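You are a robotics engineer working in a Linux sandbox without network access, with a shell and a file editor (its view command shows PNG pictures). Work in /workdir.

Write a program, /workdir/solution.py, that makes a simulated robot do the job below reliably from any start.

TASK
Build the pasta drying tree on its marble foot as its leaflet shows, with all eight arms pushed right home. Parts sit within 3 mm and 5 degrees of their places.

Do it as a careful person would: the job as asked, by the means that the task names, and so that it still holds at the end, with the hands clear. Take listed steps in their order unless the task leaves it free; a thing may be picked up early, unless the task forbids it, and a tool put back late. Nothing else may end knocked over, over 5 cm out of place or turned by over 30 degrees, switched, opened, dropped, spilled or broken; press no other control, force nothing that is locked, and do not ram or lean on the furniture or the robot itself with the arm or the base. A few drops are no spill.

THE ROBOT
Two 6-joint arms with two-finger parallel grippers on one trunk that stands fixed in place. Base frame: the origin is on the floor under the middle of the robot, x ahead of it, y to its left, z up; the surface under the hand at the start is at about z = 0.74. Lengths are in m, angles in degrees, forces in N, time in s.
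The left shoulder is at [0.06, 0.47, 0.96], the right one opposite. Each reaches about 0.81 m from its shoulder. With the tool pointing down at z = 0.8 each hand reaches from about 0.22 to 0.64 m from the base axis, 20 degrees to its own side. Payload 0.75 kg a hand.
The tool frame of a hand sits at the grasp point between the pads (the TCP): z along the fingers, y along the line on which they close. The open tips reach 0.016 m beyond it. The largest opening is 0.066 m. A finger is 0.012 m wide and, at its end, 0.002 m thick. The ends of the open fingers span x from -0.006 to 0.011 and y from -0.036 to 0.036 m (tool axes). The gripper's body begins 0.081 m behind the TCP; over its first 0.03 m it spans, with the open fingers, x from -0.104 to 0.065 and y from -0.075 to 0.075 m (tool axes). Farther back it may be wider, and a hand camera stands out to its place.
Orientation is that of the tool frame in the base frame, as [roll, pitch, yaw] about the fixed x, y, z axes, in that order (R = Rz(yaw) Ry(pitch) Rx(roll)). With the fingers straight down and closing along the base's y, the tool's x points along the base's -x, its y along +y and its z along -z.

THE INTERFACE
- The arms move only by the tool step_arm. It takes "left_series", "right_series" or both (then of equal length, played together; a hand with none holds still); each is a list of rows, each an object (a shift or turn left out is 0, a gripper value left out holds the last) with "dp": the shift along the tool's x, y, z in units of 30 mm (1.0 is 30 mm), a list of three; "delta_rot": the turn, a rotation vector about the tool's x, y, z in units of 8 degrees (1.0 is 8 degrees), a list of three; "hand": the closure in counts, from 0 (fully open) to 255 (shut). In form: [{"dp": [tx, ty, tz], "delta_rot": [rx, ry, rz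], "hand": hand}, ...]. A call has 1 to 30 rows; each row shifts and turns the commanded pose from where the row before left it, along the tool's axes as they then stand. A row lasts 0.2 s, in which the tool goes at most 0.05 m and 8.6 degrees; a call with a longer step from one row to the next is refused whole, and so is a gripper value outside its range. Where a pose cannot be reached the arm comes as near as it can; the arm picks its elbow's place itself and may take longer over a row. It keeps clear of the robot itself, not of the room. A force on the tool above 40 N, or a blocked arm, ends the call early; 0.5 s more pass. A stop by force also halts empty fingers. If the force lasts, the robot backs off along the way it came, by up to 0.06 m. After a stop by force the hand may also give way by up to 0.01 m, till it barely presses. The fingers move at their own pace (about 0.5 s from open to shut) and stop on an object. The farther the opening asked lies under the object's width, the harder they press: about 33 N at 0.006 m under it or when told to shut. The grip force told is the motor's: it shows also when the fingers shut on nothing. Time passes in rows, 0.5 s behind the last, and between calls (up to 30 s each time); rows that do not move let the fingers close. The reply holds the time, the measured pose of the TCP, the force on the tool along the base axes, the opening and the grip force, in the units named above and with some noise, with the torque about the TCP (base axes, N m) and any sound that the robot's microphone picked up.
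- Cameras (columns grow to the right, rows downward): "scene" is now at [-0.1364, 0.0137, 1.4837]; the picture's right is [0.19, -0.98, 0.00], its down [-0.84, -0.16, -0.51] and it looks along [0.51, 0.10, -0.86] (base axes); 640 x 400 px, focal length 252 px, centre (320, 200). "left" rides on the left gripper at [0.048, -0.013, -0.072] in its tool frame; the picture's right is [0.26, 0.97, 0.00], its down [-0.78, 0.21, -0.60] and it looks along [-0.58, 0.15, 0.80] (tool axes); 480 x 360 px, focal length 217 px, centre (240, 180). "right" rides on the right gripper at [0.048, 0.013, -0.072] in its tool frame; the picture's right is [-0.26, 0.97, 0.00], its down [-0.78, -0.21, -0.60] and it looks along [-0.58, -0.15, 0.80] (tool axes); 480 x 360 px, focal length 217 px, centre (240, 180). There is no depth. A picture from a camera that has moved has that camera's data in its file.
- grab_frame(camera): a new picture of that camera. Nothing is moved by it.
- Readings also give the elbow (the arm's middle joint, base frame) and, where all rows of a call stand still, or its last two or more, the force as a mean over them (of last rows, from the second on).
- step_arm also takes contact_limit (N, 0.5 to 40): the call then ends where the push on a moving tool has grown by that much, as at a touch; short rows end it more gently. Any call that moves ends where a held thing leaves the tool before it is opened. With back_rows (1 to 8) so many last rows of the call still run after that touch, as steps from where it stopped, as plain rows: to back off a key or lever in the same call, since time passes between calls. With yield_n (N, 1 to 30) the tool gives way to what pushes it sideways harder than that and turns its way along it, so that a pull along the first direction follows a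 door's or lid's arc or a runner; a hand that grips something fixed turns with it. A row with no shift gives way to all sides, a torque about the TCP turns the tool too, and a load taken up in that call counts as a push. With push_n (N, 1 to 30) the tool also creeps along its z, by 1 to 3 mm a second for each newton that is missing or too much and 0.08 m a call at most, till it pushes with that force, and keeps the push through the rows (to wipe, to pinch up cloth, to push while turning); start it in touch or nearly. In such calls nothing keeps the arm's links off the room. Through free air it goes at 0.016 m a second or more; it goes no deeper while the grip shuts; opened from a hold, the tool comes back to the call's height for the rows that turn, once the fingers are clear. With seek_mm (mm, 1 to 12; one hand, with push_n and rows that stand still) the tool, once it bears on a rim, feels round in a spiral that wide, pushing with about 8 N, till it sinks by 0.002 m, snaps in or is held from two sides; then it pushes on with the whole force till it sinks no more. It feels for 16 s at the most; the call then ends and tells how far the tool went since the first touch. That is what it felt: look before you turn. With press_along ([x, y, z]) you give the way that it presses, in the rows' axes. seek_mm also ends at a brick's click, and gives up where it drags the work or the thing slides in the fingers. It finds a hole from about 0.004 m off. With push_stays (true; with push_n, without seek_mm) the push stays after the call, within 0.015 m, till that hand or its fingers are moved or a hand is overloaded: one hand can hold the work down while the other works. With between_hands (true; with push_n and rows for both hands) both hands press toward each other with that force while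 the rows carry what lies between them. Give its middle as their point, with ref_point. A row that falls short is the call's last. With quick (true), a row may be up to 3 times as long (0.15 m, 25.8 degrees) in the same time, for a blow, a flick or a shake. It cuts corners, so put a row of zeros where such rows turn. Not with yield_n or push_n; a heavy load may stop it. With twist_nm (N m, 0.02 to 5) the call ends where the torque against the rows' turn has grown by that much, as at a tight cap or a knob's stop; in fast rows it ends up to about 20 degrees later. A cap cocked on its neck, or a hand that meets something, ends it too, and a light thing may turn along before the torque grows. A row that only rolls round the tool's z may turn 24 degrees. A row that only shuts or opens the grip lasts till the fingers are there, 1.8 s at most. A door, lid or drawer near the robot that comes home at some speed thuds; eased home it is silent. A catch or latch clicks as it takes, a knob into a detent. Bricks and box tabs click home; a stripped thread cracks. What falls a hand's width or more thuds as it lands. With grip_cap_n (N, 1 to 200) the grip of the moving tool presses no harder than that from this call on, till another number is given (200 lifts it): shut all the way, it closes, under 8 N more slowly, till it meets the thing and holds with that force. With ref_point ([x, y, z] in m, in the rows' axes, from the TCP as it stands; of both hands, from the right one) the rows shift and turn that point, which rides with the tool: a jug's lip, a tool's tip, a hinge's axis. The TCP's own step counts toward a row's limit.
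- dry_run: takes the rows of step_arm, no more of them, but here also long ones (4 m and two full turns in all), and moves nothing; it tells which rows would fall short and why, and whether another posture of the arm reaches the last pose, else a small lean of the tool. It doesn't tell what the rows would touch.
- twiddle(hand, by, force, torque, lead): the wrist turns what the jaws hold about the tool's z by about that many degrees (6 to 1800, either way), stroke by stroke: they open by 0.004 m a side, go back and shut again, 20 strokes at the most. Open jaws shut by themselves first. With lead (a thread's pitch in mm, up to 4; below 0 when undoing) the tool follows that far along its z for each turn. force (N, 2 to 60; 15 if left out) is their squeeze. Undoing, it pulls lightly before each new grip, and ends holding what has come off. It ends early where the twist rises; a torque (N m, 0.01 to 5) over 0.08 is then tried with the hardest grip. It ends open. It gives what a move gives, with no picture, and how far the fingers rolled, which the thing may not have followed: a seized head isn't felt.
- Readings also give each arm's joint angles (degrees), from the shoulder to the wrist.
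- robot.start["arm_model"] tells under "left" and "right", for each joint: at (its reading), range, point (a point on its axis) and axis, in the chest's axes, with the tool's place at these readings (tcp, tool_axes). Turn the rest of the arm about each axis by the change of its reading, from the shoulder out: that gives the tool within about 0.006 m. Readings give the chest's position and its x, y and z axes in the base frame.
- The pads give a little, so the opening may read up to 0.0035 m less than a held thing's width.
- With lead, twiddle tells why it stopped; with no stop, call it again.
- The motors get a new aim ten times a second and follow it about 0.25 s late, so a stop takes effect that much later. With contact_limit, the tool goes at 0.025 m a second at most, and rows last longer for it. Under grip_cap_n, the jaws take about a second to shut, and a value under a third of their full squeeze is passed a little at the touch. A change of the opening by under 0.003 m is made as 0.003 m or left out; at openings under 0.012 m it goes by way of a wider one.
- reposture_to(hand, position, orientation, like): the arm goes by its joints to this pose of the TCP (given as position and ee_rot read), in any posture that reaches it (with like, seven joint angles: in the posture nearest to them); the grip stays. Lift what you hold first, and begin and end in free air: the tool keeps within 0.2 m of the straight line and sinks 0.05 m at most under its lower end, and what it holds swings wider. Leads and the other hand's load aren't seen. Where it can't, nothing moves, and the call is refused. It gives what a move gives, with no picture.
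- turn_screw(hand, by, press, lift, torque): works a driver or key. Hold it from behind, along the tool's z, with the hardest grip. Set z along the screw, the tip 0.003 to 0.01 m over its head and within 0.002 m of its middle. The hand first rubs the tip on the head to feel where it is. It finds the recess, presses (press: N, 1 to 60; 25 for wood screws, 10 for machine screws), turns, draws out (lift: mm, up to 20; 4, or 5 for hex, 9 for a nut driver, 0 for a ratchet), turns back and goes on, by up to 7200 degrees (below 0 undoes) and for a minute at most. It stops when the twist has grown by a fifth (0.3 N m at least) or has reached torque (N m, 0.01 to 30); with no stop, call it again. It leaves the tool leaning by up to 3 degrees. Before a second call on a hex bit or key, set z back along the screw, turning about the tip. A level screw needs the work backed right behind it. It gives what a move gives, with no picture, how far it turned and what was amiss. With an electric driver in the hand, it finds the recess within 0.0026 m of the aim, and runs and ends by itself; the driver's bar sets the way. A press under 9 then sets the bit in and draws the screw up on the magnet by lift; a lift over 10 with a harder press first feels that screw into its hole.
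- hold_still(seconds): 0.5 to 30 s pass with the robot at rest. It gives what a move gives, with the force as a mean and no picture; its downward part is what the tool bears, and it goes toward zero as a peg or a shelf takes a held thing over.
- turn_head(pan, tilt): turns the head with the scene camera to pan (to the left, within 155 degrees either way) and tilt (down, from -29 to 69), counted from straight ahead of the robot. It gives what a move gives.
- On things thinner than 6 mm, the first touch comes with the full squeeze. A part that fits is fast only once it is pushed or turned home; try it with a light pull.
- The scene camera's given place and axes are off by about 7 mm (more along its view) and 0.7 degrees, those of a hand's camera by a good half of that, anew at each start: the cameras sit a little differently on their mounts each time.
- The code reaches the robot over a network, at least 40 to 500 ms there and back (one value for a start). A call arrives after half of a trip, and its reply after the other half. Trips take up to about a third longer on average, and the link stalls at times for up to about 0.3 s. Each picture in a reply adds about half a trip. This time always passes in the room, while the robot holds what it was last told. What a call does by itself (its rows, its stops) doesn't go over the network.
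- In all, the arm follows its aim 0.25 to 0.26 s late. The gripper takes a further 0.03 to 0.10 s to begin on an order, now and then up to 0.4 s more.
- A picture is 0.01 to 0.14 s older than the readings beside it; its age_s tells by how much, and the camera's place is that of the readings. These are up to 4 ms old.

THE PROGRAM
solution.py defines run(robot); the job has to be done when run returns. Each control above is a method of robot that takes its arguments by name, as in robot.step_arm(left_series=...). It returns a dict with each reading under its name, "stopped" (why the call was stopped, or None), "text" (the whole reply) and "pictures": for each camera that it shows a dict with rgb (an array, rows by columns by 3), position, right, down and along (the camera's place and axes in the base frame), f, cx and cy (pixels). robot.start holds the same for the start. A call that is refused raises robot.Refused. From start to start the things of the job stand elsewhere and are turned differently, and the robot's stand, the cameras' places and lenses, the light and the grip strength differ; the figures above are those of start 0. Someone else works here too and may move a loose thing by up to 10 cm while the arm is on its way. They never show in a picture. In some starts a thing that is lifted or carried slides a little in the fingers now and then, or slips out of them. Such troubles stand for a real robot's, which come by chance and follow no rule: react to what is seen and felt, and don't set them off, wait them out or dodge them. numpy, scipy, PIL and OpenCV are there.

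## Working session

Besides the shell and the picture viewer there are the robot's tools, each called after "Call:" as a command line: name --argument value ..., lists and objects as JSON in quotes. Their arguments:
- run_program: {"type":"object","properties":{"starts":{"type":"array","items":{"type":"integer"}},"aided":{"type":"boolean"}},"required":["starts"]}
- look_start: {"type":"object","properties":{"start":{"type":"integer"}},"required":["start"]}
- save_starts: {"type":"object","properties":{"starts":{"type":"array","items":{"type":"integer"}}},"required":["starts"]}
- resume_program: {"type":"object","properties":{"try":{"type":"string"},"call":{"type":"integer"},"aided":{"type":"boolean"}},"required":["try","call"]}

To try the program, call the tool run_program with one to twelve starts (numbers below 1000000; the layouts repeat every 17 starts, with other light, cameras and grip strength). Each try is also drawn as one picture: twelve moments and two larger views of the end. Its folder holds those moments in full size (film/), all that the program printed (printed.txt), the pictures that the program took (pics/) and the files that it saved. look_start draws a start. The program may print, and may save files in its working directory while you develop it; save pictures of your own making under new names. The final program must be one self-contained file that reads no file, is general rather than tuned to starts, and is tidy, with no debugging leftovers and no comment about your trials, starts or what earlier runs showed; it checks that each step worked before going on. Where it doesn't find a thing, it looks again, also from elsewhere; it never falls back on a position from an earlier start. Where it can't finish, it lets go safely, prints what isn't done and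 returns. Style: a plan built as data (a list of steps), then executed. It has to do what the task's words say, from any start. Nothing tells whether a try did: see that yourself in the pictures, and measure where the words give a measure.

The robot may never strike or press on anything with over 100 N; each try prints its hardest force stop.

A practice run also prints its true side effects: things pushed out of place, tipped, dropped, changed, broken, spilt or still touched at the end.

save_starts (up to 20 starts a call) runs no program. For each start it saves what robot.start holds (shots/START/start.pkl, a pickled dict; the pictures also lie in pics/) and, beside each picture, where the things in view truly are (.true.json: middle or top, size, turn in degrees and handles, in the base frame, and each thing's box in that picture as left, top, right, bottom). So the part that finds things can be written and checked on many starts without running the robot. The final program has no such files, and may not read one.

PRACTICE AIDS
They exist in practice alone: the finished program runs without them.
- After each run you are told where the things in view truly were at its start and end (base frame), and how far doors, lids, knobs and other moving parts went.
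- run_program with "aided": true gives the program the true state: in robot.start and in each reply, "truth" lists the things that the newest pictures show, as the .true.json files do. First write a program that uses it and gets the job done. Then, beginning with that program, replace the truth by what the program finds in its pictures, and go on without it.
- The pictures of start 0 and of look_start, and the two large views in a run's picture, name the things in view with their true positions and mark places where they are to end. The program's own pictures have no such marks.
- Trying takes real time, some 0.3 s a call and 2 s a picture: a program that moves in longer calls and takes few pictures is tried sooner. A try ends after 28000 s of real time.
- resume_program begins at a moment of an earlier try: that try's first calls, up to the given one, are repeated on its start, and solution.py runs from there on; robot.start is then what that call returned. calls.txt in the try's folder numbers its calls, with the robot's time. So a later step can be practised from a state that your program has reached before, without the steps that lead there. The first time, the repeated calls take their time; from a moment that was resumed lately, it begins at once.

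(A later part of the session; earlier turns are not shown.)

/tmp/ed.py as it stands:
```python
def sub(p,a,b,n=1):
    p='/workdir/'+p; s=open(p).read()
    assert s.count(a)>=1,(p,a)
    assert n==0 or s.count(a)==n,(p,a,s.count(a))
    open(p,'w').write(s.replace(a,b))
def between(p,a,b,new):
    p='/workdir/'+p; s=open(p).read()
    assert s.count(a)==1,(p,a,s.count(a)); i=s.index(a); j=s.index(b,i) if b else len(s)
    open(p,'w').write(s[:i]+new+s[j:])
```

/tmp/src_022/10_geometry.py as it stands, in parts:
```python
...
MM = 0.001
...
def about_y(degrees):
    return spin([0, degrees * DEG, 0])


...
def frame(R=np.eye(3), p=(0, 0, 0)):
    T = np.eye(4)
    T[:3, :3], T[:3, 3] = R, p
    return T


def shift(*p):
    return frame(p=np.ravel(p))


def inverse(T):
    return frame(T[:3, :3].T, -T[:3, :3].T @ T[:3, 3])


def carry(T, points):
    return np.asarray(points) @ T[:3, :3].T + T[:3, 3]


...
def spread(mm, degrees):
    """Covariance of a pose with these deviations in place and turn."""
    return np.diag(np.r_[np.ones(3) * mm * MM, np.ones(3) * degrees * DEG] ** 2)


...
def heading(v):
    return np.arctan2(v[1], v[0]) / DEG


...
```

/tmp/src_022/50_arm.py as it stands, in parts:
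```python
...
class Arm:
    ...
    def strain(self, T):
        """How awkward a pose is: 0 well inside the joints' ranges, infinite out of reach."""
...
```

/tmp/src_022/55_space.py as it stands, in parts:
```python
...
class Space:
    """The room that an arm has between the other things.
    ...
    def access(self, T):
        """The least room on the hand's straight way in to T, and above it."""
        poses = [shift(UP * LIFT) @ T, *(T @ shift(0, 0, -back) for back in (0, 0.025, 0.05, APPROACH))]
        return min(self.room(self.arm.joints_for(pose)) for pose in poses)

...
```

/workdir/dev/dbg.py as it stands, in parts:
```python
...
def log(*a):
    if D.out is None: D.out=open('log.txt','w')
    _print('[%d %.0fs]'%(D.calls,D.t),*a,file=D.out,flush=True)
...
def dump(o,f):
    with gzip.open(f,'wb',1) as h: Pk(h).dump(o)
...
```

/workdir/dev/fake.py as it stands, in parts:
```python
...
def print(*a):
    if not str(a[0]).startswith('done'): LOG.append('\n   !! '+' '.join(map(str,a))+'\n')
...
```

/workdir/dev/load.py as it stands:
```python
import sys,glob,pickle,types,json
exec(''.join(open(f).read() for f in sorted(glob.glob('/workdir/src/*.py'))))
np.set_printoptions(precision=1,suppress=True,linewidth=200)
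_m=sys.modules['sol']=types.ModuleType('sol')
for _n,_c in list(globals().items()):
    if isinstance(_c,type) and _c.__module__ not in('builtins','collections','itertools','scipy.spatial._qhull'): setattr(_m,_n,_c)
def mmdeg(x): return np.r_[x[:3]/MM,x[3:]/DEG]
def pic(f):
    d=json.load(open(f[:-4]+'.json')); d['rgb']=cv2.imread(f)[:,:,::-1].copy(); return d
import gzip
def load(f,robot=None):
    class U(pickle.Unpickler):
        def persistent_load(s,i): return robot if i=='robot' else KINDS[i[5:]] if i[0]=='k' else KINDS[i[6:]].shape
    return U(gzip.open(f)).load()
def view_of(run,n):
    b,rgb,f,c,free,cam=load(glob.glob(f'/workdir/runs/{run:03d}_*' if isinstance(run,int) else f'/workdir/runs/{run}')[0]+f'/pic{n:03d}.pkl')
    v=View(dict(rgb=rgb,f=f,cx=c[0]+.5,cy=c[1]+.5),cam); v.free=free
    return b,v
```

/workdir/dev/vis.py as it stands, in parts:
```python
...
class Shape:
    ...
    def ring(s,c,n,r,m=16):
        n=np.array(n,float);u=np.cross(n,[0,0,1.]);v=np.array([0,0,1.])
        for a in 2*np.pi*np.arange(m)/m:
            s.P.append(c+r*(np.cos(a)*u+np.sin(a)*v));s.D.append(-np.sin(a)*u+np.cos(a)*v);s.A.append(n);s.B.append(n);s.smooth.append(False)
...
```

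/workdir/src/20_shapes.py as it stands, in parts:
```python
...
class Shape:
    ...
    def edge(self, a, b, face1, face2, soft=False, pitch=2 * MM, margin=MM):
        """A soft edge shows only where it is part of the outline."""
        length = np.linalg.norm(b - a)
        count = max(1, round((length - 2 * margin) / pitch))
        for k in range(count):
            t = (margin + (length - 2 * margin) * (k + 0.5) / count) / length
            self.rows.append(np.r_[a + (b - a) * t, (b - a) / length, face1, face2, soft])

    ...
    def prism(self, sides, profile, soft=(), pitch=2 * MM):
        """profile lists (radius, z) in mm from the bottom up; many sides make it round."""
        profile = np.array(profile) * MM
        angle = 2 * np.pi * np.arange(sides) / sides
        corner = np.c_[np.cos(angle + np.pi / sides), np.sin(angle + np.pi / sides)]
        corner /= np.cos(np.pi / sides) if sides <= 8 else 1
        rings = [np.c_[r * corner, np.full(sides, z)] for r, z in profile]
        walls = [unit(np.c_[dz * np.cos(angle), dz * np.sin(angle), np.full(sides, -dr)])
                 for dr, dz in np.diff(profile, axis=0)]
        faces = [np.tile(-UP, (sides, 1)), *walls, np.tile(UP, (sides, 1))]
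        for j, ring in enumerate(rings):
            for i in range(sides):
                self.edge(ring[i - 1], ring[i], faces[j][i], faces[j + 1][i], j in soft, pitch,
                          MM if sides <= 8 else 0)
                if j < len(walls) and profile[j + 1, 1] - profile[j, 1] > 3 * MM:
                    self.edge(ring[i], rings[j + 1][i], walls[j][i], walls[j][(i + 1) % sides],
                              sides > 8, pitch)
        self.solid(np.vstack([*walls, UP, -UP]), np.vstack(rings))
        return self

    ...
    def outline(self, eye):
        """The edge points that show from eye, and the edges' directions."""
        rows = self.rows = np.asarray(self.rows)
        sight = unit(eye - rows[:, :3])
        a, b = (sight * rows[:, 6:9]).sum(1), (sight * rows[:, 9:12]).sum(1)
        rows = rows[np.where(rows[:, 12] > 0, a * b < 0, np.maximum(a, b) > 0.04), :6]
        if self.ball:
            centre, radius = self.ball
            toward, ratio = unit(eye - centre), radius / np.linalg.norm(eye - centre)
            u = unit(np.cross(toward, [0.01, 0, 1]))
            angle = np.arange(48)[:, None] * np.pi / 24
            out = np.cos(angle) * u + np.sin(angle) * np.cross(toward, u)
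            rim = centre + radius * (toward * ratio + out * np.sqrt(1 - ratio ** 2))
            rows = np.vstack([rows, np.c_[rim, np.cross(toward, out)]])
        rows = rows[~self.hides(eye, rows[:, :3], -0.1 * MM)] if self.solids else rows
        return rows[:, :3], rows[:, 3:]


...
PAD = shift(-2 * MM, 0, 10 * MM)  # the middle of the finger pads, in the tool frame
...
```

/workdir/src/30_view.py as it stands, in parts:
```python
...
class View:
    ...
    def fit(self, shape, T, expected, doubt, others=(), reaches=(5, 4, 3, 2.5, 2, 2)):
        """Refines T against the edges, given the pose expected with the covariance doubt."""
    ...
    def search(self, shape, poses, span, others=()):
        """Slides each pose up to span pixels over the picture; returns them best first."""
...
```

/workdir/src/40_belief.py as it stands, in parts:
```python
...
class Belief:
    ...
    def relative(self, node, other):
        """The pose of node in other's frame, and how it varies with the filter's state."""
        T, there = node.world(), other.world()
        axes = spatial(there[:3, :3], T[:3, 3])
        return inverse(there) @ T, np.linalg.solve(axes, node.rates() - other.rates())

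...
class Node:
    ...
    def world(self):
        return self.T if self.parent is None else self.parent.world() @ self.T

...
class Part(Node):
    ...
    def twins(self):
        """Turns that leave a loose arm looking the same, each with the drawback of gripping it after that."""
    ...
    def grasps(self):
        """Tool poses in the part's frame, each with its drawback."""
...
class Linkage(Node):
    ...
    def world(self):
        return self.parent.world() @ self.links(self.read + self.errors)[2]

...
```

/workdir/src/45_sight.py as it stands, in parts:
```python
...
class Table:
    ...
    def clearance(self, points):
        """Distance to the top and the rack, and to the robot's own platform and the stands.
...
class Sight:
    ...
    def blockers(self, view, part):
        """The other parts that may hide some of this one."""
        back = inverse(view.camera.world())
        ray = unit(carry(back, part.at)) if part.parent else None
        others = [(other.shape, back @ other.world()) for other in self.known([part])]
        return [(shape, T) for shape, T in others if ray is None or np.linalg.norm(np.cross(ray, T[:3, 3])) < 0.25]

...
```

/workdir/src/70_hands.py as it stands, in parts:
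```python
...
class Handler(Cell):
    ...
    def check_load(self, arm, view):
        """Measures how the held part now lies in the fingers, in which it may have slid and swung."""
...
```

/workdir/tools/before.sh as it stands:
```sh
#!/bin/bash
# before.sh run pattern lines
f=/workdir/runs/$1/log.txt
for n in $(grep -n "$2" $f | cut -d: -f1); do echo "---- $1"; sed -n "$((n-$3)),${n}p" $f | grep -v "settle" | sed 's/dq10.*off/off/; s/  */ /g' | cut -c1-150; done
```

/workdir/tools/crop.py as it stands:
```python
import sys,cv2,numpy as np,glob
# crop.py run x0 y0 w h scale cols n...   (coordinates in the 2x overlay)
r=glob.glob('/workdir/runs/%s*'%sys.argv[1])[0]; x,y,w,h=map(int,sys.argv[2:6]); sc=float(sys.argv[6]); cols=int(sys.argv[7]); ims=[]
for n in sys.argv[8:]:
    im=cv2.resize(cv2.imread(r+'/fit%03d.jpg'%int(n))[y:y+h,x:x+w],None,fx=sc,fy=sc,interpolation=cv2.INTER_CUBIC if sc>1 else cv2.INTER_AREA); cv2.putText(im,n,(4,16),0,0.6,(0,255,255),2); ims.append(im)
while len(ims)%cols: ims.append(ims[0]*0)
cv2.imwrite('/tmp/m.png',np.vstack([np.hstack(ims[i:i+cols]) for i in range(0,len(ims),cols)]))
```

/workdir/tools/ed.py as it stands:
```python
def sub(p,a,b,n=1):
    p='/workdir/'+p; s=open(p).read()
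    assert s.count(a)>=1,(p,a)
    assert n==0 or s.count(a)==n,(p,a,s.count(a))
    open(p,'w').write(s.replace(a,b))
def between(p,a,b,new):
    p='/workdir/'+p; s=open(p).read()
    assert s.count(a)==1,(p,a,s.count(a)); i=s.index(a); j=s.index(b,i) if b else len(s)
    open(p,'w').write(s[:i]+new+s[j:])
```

View /tmp/m.png

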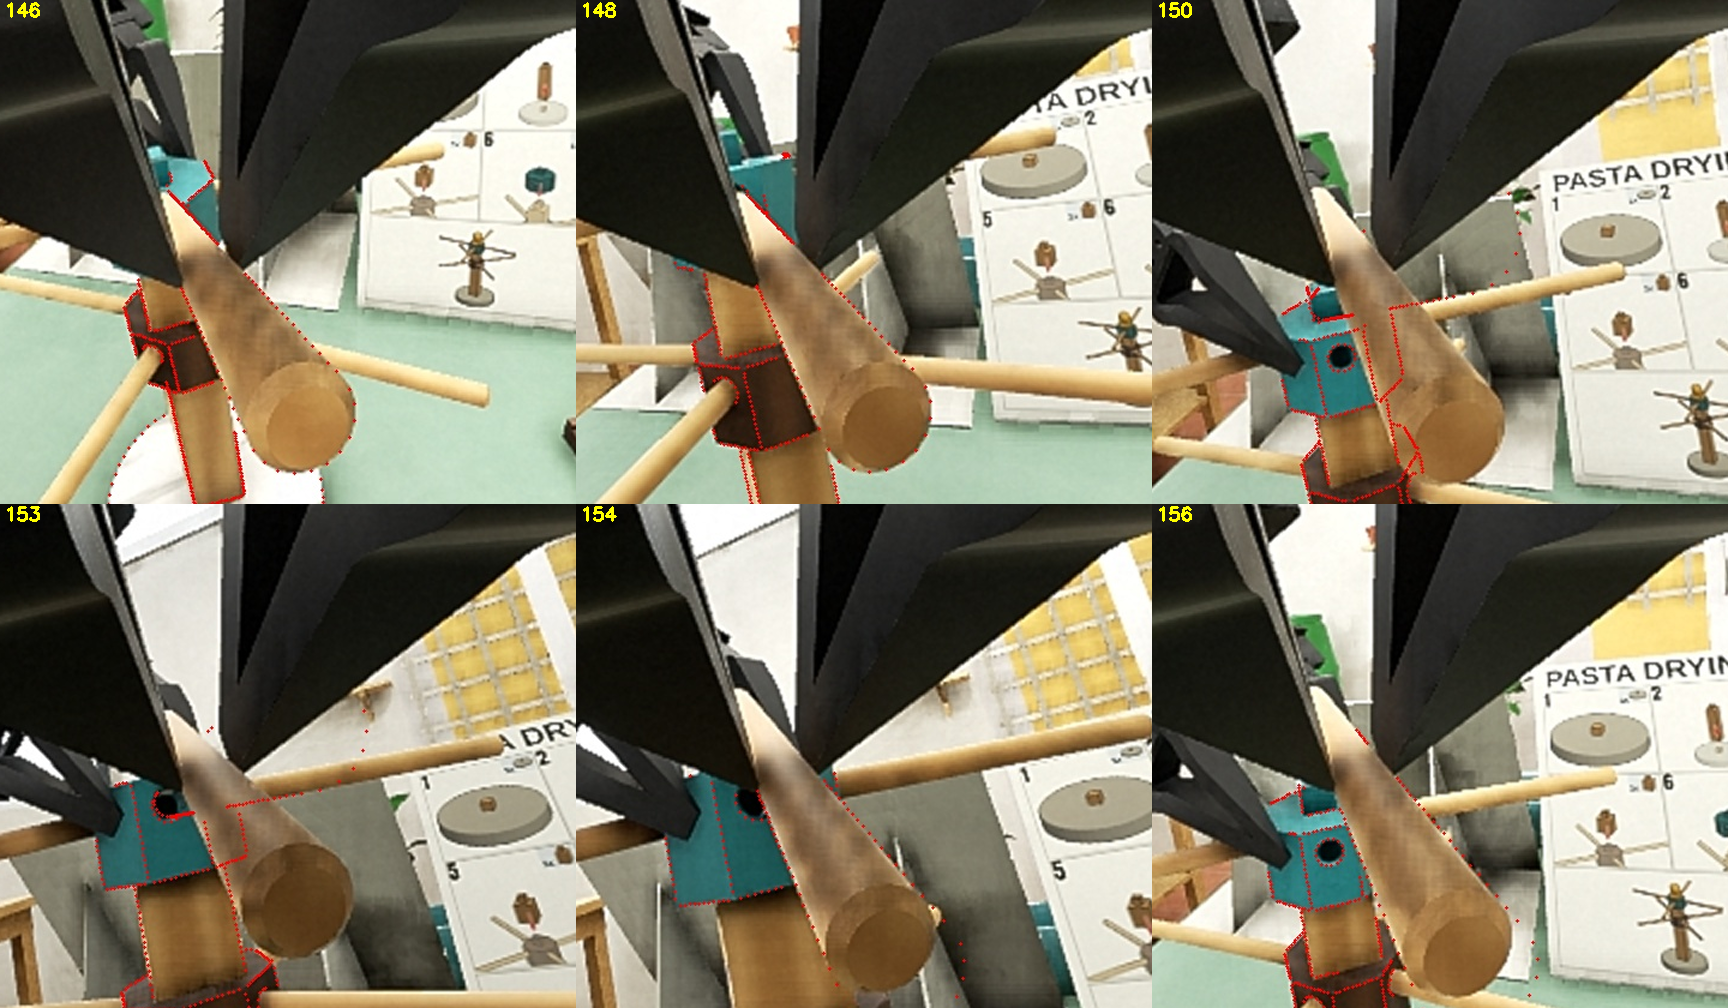

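```bash
cd /workdir && cat > dev/bench_load.py <<'E'
# recovery of the held dowel's pose from a disturbed prior
exec(open('/workdir/dev/load.py').read())
import re,os,copy
exec(os.environ.get('X',''))
rng=np.random.default_rng(1); res=[]
REF='/tmp/ref_load.pkl'; ref=pickle.load(open(REF,'rb')) if os.path.exists(REF) else None
items=[]
for d in sorted(glob.glob('/workdir/runs/023_*')):
    n=cam=None; k=0; held=False
    for l in open(d+'/log.txt'):
        m=re.search(r' pic (\d+) (\w+)',l)
        if m: n,cam=int(m[1]),m[2]
        if 'GRASPED right arm' in l: held=True
        if 'PRESSED' in l or '##' in l: held=False
        m=re.search(r'track arm \d OK (\S+)/\d+ (\S+)/\d+ \[',l)
        if m and held and cam=='right' and float(m[1])>=0.9 and abs(float(m[2])-float(m[1]))<0.04:
            k+=1
            if k%3==0: items.append((os.path.basename(d),n))
if ref is None:
    ref={}
    for run,n in items:
        b,v=view_of(run,n); b.check_load(b.right,v); ref[run,n]=b.right.load.T
    pickle.dump(ref,open(REF,'wb'))
part,parts=int(sys.argv[1]),int(sys.argv[2])
for i,(run,n) in enumerate(items):
    trials=[(0,0,0),(rng.uniform(2,6),rng.normal()*2,0),(rng.uniform(-8,18),rng.uniform(-20,20),rng.uniform(-2,4))]
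    if i%parts!=part: continue
    for j,(slide,swing,sunk) in enumerate(trials):
        b,v=view_of(run,n); p=b.right.load; T0=ref[run,n]
        p.T=PAD@frame(about_y(swing),(0,0,-sunk*MM))@inverse(PAD)@T0@shift(0,0,-slide*MM)
        ok=b.check_load(b.right,v); e=(inverse(T0@p.end)@p.tip)[:3,3]/MM
        Tc=b.belief.relative(p,v.camera)[0]; f=v.fit(p.shape,Tc,Tc,spread(.01,.01),b.blockers(v,p),(2,))
        res.append((j,ok,np.hypot(*e[:2]),abs(e[2]),f.share,f.count))
        if not ok or np.hypot(*e[:2])>4 or abs(e[2])>3: print(run,n,j,ok,'%.0f %.0f'%(slide,swing),e,'%.2f/%d'%(f.share,f.count))
res=np.array(res)
for j in range(3):
    r=res[res[:,0]==j]; print(j,len(r),'ok',r[:,1].mean().round(2),'lat',np.percentile(r[:,2],[50,90]),'ax',np.percentile(r[:,3],[50,90]),'bad',((r[:,2]>4)|(r[:,3]>3)).sum(),'share %.2f count %d min %d'%(np.median(r[:,4]),np.median(r[:,5]),r[:,5].min()))
E
rm -f /tmp/ref_load.pkl; time python dev/bench_load.py 0 1 | tail -30
```

```text
023_start0 33 1 True 4 2 [ 1.6  0.3 -3.6] 0.84/77
023_start0 96 1 True 4 0 [-4.4 -1.5 -0.3] 0.97/77
023_start0 96 2 True 2 -12 [-4.6 -1.6 -0.3] 0.97/77
023_start0 106 1 True 5 -1 [-0.8 -0.1 -4.9] 0.86/74
023_start10 78 1 True 6 1 [ 1.9  0.7 -5.5] 0.87/87
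023_start11 47 1 True 5 1 [ 0.1  0.3 -4.6] 0.71/75
023_start11 107 1 True 3 -1 [-1.8 -0.5 -3.1] 0.88/91
023_start12 114 1 True 5 2 [ 1.2  0.4 -4.5] 0.67/76
023_start12 114 2 True 2 -20 [-2.1 -0.5 -3. ] 0.90/78
023_start13 70 1 True 3 -1 [-2.1 -0.1 -3.2] 0.86/79
023_start13 70 2 True -1 11 [-4.9 -1.4 -0.5] 0.91/81
023_start14 77 1 True 4 3 [-4.2 -1.3 -0.2] 0.97/79
023_start14 77 2 True 11 -5 [-5.  -1.6 -0.2] 0.95/79
023_start14 132 1 True 5 -2 [-2.5 -0.4 -4.9] 0.71/89
023_start15 105 1 True 5 -1 [-2.4 -0.5 -5.4] 0.82/89
023_start15 105 2 True 12 1 [  1.9   0.7 -12.5] 0.91/80
023_start15 126 1 True 6 2 [ 2.1  0.5 -5.8] 0.75/77
023_start16 48 1 True 5 -2 [-1.6 -0.1 -4.9] 0.84/37
023_start16 71 1 True 3 0 [ 0.2  0.2 -3.1] 0.89/64
023_start16 71 2 True 16 -12 [-2.9 -0.4 -4.7] 0.94/64
023_start16 127 1 True 4 0 [ 0.6  0.2 -3.8] 0.88/90
023_start7 52 1 True 6 -2 [-2.2 -0.3 -5.4] 0.81/89
023_start7 73 1 True 6 -1 [-4.3 -0.6 -0.2] 0.96/79
023_start7 73 2 True 5 -14 [-5.3 -0.9 -0.2] 0.96/79
023_start7 123 1 True 5 -4 [-4.6 -0.7 -1. ] 0.80/51
023_start8 57 2 True 11 6 [ 3.   0.9 -9.2] 0.84/49
023_start8 123 1 True 4 2 [ 1.7  0.5 -3.7] 0.63/75
0 58 ok 1.0 lat [0.3 0.6] ax [0.1 0.3] bad 0 share 0.95 count 77 min 38
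1 58 ok 1.0 lat [1.9 3.2] ax [0.8 4.9] bad 19 share 0.85 count 75 min 37
2 58 ok 1.0 lat [1.9 3.6] ax [0.2 0.8] bad 8 share 0.96 count 78 min 37
real	1m28.718s
user	1m50.551s
sys	0m1.358s
```

```bash
cd /workdir && python - <<'E'
import sys; sys.path.insert(0,'tools')
from ed import *
sub('src/20_shapes.py','''        rows = rows[np.where(rows[:, 12] > 0, a * b < 0, np.maximum(a, b) > 0.04), :6]
''','''        shown = np.where(rows[:, 12] > 0, a * b < 0, np.maximum(a, b) > 0.04)
        across = np.sqrt(abs(1 - (sight * rows[:, 3:6]).sum(1) ** 2))
        rows = rows[shown & (across > 0.75 * (np.arange(len(rows)) * 0.618 % 1)), :6]
''')
sub('src/20_shapes.py','''"""The edge points that show from eye, and the edges' directions."""''','''"""The edge points that show from eye, thinned where edges run toward it, and the edges' directions."""''')
sub('src/20_shapes.py','''                self.edge(ring[i - 1], ring[i], faces[j][i], faces[j + 1][i], j in soft, pitch,
                          MM if sides <= 8 else 0)''','''                self.edge(ring[i - 1], ring[i], faces[j][i], faces[j + 1][i], j in soft, min(pitch, self.radius / 7),
                          MM if sides <= 8 else 0)''')
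E
(python dev/bench_load.py 0 2 > /tmp/b1 & python dev/bench_load.py 1 2 > /tmp/b2; wait); cat /tmp/b1 /tmp/b2
```

```text
023_start0 106 1 True 5 -1 [-4.3 -1.8 -0.2] 0.95/66
023_start0 106 2 True 5 19 [-3.7 -1.5 -0.2] 0.96/67
023_start13 70 1 True 3 -1 [-5.7 -1.8 -0.6] 0.93/72
023_start13 70 2 True -1 11 [-4.9 -1.5 -0.5] 0.94/72
023_start14 77 1 True 4 3 [-4.2 -1.3 -0.2] 0.97/67
023_start14 77 2 True 11 -5 [-4.7 -1.5 -0.2] 0.96/68
023_start15 126 1 True 6 2 [-4.  -0.4 -0.5] 0.94/77
023_start16 61 2 True 8 8 [ 3.9  1.4 -1.1] 1.00/60
023_start7 73 1 True 6 -1 [-4.7 -0.7 -0.2] 0.96/74
023_start7 73 2 True 5 -14 [-5.1 -0.8 -0.2] 0.96/74
023_start7 113 2 True 17 18 [-14.7  -1.3   0.5] 0.87/55
0 29 ok 1.0 lat [0.3 0.6] ax [0.1 0.3] bad 0 share 0.94 count 63 min 47
1 29 ok 1.0 lat [1.8 4.5] ax [0.4 1.2] bad 5 share 0.94 count 64 min 47
2 29 ok 1.0 lat [1.7 5. ] ax [0.3 0.6] bad 6 share 0.96 count 64 min 49
023_start0 96 1 True 4 0 [-4.6 -1.6 -0.3] 0.98/64
023_start0 96 2 True 2 -12 [-4.7 -1.7 -0.3] 0.98/65
023_start16 48 1 True 5 -2 [-2.2 -0.4 -4.3] 0.97/34
023_start16 71 1 True 3 0 [ 0.2  0.2 -3.1] 0.85/48
023_start16 71 2 True 16 -12 [ -1.6   0.1 -15.3] 0.74/58
023_start7 63 2 True 10 3 [ 4.   1.5 -0.4] 0.97/67
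023_start7 123 1 True 5 -4 [-4.5 -0.6 -1. ] 0.69/58
0 29 ok 1.0 lat [0.3 0.6] ax [0.1 0.3] bad 0 share 0.95 count 66 min 34
1 29 ok 1.0 lat [1.8 3.4] ax [0.5 1.9] bad 4 share 0.90 count 68 min 34
2 29 ok 1.0 lat [1.5 3.3] ax [0.3 0.8] bad 3 share 0.96 count 67 min 35
```

```bash
cd /workdir && python tools/crop.py 023_start2 0 0 960 720 0.9 2 146 157; cat > /tmp/t_ch.py <<'E'
exec(open('/workdir/dev/load.py').read())
b,f=load('/workdir/runs/023_start2/state0650.pkl'); p=b.parts['arm 7']
print(p.at/MM,p.world()[:3,2],b.table.front,b.table.rack[:3,3]/MM,heading(b.table.rack[:3,0]))
for arm in b.arms:
    sp=Space(b,arm,p.opening,[p]); rows=[]
    for (roll,twin),(dr,g) in product(p.twins(),p.grasps()):
        T=p.world()@twin@g; s=arm.strain(T)
        if s<np.inf: rows.append((sp.access(T)/MM,s,roll,dr,np.array(b.table.clearance(carry(T,sp.skin)))/MM))
    print(arm.side,len(rows))
    for r in sorted(rows,key=lambda r:-r[0])[:6]: print('  ',r)
E
python /tmp/t_ch.py
```

```text
[ 307.1 -130.7  741.6] [0.5 0.9 0. ] 0.28 [ 471.5 -145.2  740. ] -105.25824315731072
left 87
   (np.float64(-4.129042975927422), np.float64(3.047860533910362), 0.0, 10.666666666666666, array([-1.4, 93.9]))
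   (np.float64(-10.141620755701464), np.float64(0.4348967617098178), 1.5, 11.666666666666666, array([-3.4, 61. ]))
   (np.float64(-11.15134411820215), np.float64(2.4580674288708866), 0.0, 8.4, array([-3.2, 91. ]))
   (np.float64(-11.194086558101612), np.float64(0.8451503993262548), 1.5, 10.4, array([-3.7, 52.7]))
   (np.float64(-11.581837116880877), np.float64(1.0914464152584644), 1.5, 9.933333333333334, array([-3.9, 49.1]))
   (np.float64(-13.127508656409326), np.float64(3.0678837346172054), 0.0, 7.666666666666666, array([-4.4, 93.9]))
right 204
   (np.float64(-2.9278527966327683), np.float64(3.6155462674998438), 0.0, 9.933333333333334, array([-1. , 32.5]))
   (np.float64(-3.3156033554113673), np.float64(4.108376107688251), 0.0, 10.4, array([-1.1, 28.9]))
   (np.float64(-4.368069157811183), np.float64(5.5882053014535), 0.0, 11.666666666666666, array([-1.5, 19.1]))
   (np.float64(-11.194086558101946), np.float64(6.848675879137269), 1.5, 10.4, array([-3.7, 98.1]))
   (np.float64(-11.581837116880877), np.float64(6.905453332095505), 1.5, 9.933333333333334, array([-3.9, 49.1]))
   (np.float64(-11.58183711688121), np.float64(6.68504725221084), 1.5, 9.933333333333334, array([-3.9, 94.5]))
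```

View /tmp/m.png

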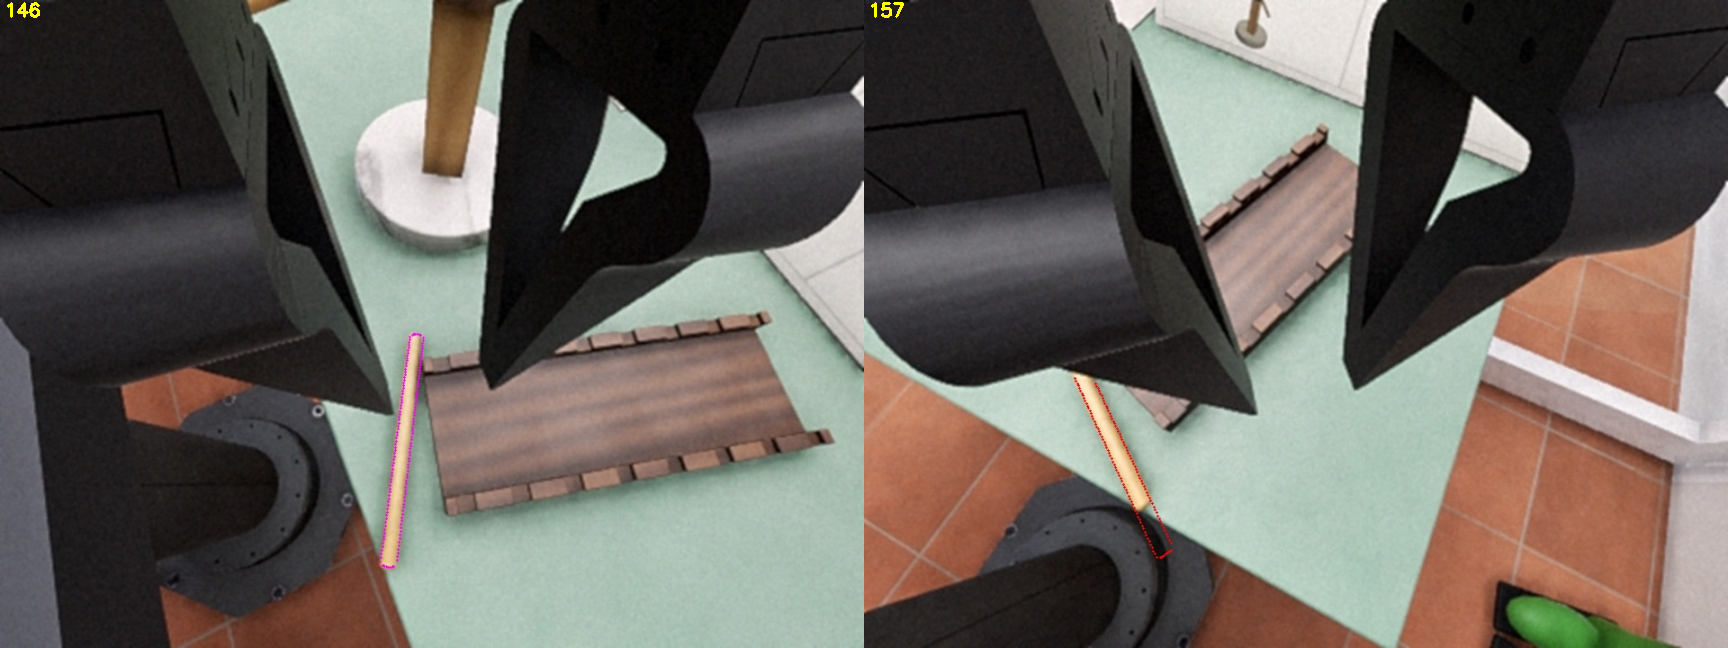

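```bash
cd /workdir && for s in 16 14 15 8; do echo == $s; grep "workplace" runs/023_start$s/log.txt | head -3 | tail -1; grep "TURNED -[0-9][0-9]\|TURNED [1-9][0-9]" runs/023_start$s/log.txt | sed 's/.*\] \[//; s/ *7[34].*//' | tr '\n' '|'; echo; grep PROUD runs/023_start$s/log.txt | sed 's/.*foot \[//; s/, 760.*//' | tr '\n' '|'; echo; done; tools/before.sh 023_start16 "teal hub slipped" 8; tools/before.sh 023_start2 "teal hub slipped" 8; tools/before.sh 023_start16 "dark hub was not seen" 12;  tools/before.sh 023_start10 "foot slipped" 8
```

```text
== 16
[572 1171s]   workplace [420.  20. 740.] foot [459.2  17.9 739.6] table [230. 600. 610.]
424.    5.|427.9  10.8|431.5  13.1|435.3  15.3|439.2  15.3|443.9  14.5|451.8  16.7|456.6  18.1|458.5  18.|
425, 9|425, 9|427, 10|429, 14|434, 16|439, 18|439, 18|439, 18|443, 17|449, 18|456, 22|461, 23|461, 23|
== 14
[65 166s]   workplace [500.  70. 740.] foot [544.1  47.5 740. ] table [325. 705. 705.]
509.6|509.5  75.4|511.   75.1|514.1  76.|514.6  77.2|515.4  78.2|519.7  84.|518.7  87.2|518.1  90.6|
504, 71|504, 71|508, 75|508, 74|510, 74|513, 76|513, 76|513, 76|513, 76|513, 77|517, 83|516, 86|516, 86|
== 15
[43 93s]   workplace [420. -10. 740.] foot [481.5 -88.5 740. ] table [280.  650.  664.5]
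423.4 -18.3|424.5 -15.2|426.2 -11.|429.1  -7.7|430.6  -8.|431.5  -7.3|433.6  -7.9|440.6  -7.1|442.3  -5.9|
418, -30|418, -30|425, -25|425, -22|429, -17|431, -15|431, -15|431, -15|433, -14|435, -14|437, -15|443, -13|443, -13|
== 8
[55 111s]   workplace [340. -60. 740.] foot [ 382.2 -122.3  740. ] table [230. 600. 600.]
341.7 -66.7|343.7 -65.1|341.1 -63.5|338.7 -62.6|339.1 -62.9|342.7 -63.|344.3 -64.|347.7 -61.4|349.1 -60.|
349, -70|349, -70|347, -69|348, -67|345, -65|341, -64|341, -64|341, -64|346, -63|349, -63|351, -63|352, -61|352, -61|
---- 023_start16
[337 694s] pic 80 left
[337 694s] track teal hub OK 0.96/274 [-0.1 -1.5 0.1 -0.3 0.4 -0.3]
[340 698s] pic 81 left
[340 698s] track teal hub OK 0.95/273 [-0.6 -0.1 -0.2 -0.1 0.1 -0.1]
[345 706s] GRASPED left teal hub w 55.4 tilt 25 [ 2.6 0.1 -0. 0.2 0.1 -0.2] q [ -48. 16. 141. 64. 26. -123.]
[347 710s] TEXT step_arm ['stopped in row 5 (left hand): the held thing left the tool; the commanded pose is now the measured one']
[348 711s] ## trouble (put the teal hub on the spacer): the teal hub slipped from the left hand
---- 023_start2
[362 779s] pic 89 left
[362 779s] track teal hub OK 0.89/268 [-0.3 -0.5 -1.8 -0.1 -0.2 -0.4]
[365 783s] pic 90 left
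[365 783s] track teal hub OK 0.90/266 [-0.4 -0.4 -0. 0. -0.1 -0.1]
[370 792s] GRASPED left teal hub w 55.7 tilt 35 [ 1.4 -0.1 -0.5 -0.1 -0.1 0.1] q [ -6. 47. 81. -46. 57. 108.]
[372 797s] TEXT step_arm ['stopped in row 4 (left hand): the held thing left the tool; the commanded pose is now the measured one']
[373 798s] ## trouble (put the teal hub on the spacer): the teal hub slipped from the left hand
---- 023_start16
[92 203s] PRESSED column [ 0.6 0.1 -0.1 -0.1 0.4 -0.1]
[96 209s] pic 25 left
[96 209s] track foot OK 1.00/31 [-0.6 0.2 -0.4 0.1 0.1 -0.1]
[96 209s] track column OK 0.95/227 [ 0.2 -0.2 0.5 0.2 0.1 0.4]
[96 209s] PROUD column 0.5 [ 0.1 0.1 0.5 -0.1 0.2 0.3] foot [425, 9, 760] y90 t0 | column [425, 9, 838] y90 t0
[96 209s] ## done: put the column on the foot
[99 221s] pic 26 left
[99 221s] track dark hub NO 0.17/258 0.22/298 [423.3 211.9 740. ]
[99 221s] track spacer OK 0.98/192 [ 2.2 2.6 0.1 0.2 -0. -0.2]
[99 221s] track teal hub OK 0.92/132 [ 0.5 0.8 0.3 0.1 -0. 0.2]
[99 221s] track finial OK 0.88/144 [-1.7 0.2 -0.7 -0.1 0.1 0.7]
[99 221s] ident dark hub OK 0.90/192 [401.8 158.2 740. ]
[99 221s] ## trouble (put the dark hub on the column): the dark hub was not seen where it should be
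---- 023_start10
[45 113s] pic 14 left
[45 113s] track foot OK 0.99/100 [ 0.1 -0.7 0.7 0. -0.1 -0.4]
[47 115s] pic 15 left
[47 115s] track foot OK 0.93/111 [-0.1 0.3 0.1 -0. 0. -0. ]
[53 126s] GRASPED left foot w 15.8 tilt 45 [-0.4 -0. -1.1 -0. 0.2 0. ] q [-48. 61. 54. 55. 49. -85.]
[54 129s] TEXT step_arm ['stopped in row 13 (left hand): the held thing left the tool; the commanded pose is now the measured one']
[55 130s] ## trouble (bring the foot within reach): the foot slipped from the left hand
---- 023_start10
[70 165s] track foot OK 1.00/100 [-0. 0. 0. 0. -0. 0.4]
[70 165s] reconsider foot [-0. 0. 0. 0. -0. -0.4]
[72 168s] pic 23 left
[72 168s] track foot OK 1.00/100 [-0.3 0.8 -0.6 0.1 0.1 -0.4]
[76 174s] GRASPED left foot w 15.8 tilt 35 [-1.2 -0. 0.5 -0. -0.2 0. ] q [-41. 56. 60. -29. 42. 60.]
[77 177s] TEXT step_arm ['stopped in row 9 (left hand): the held thing left the tool; the commanded pose is now the measured one']
[78 178s] ## trouble (bring the foot within reach): the foot slipped from the left hand
```

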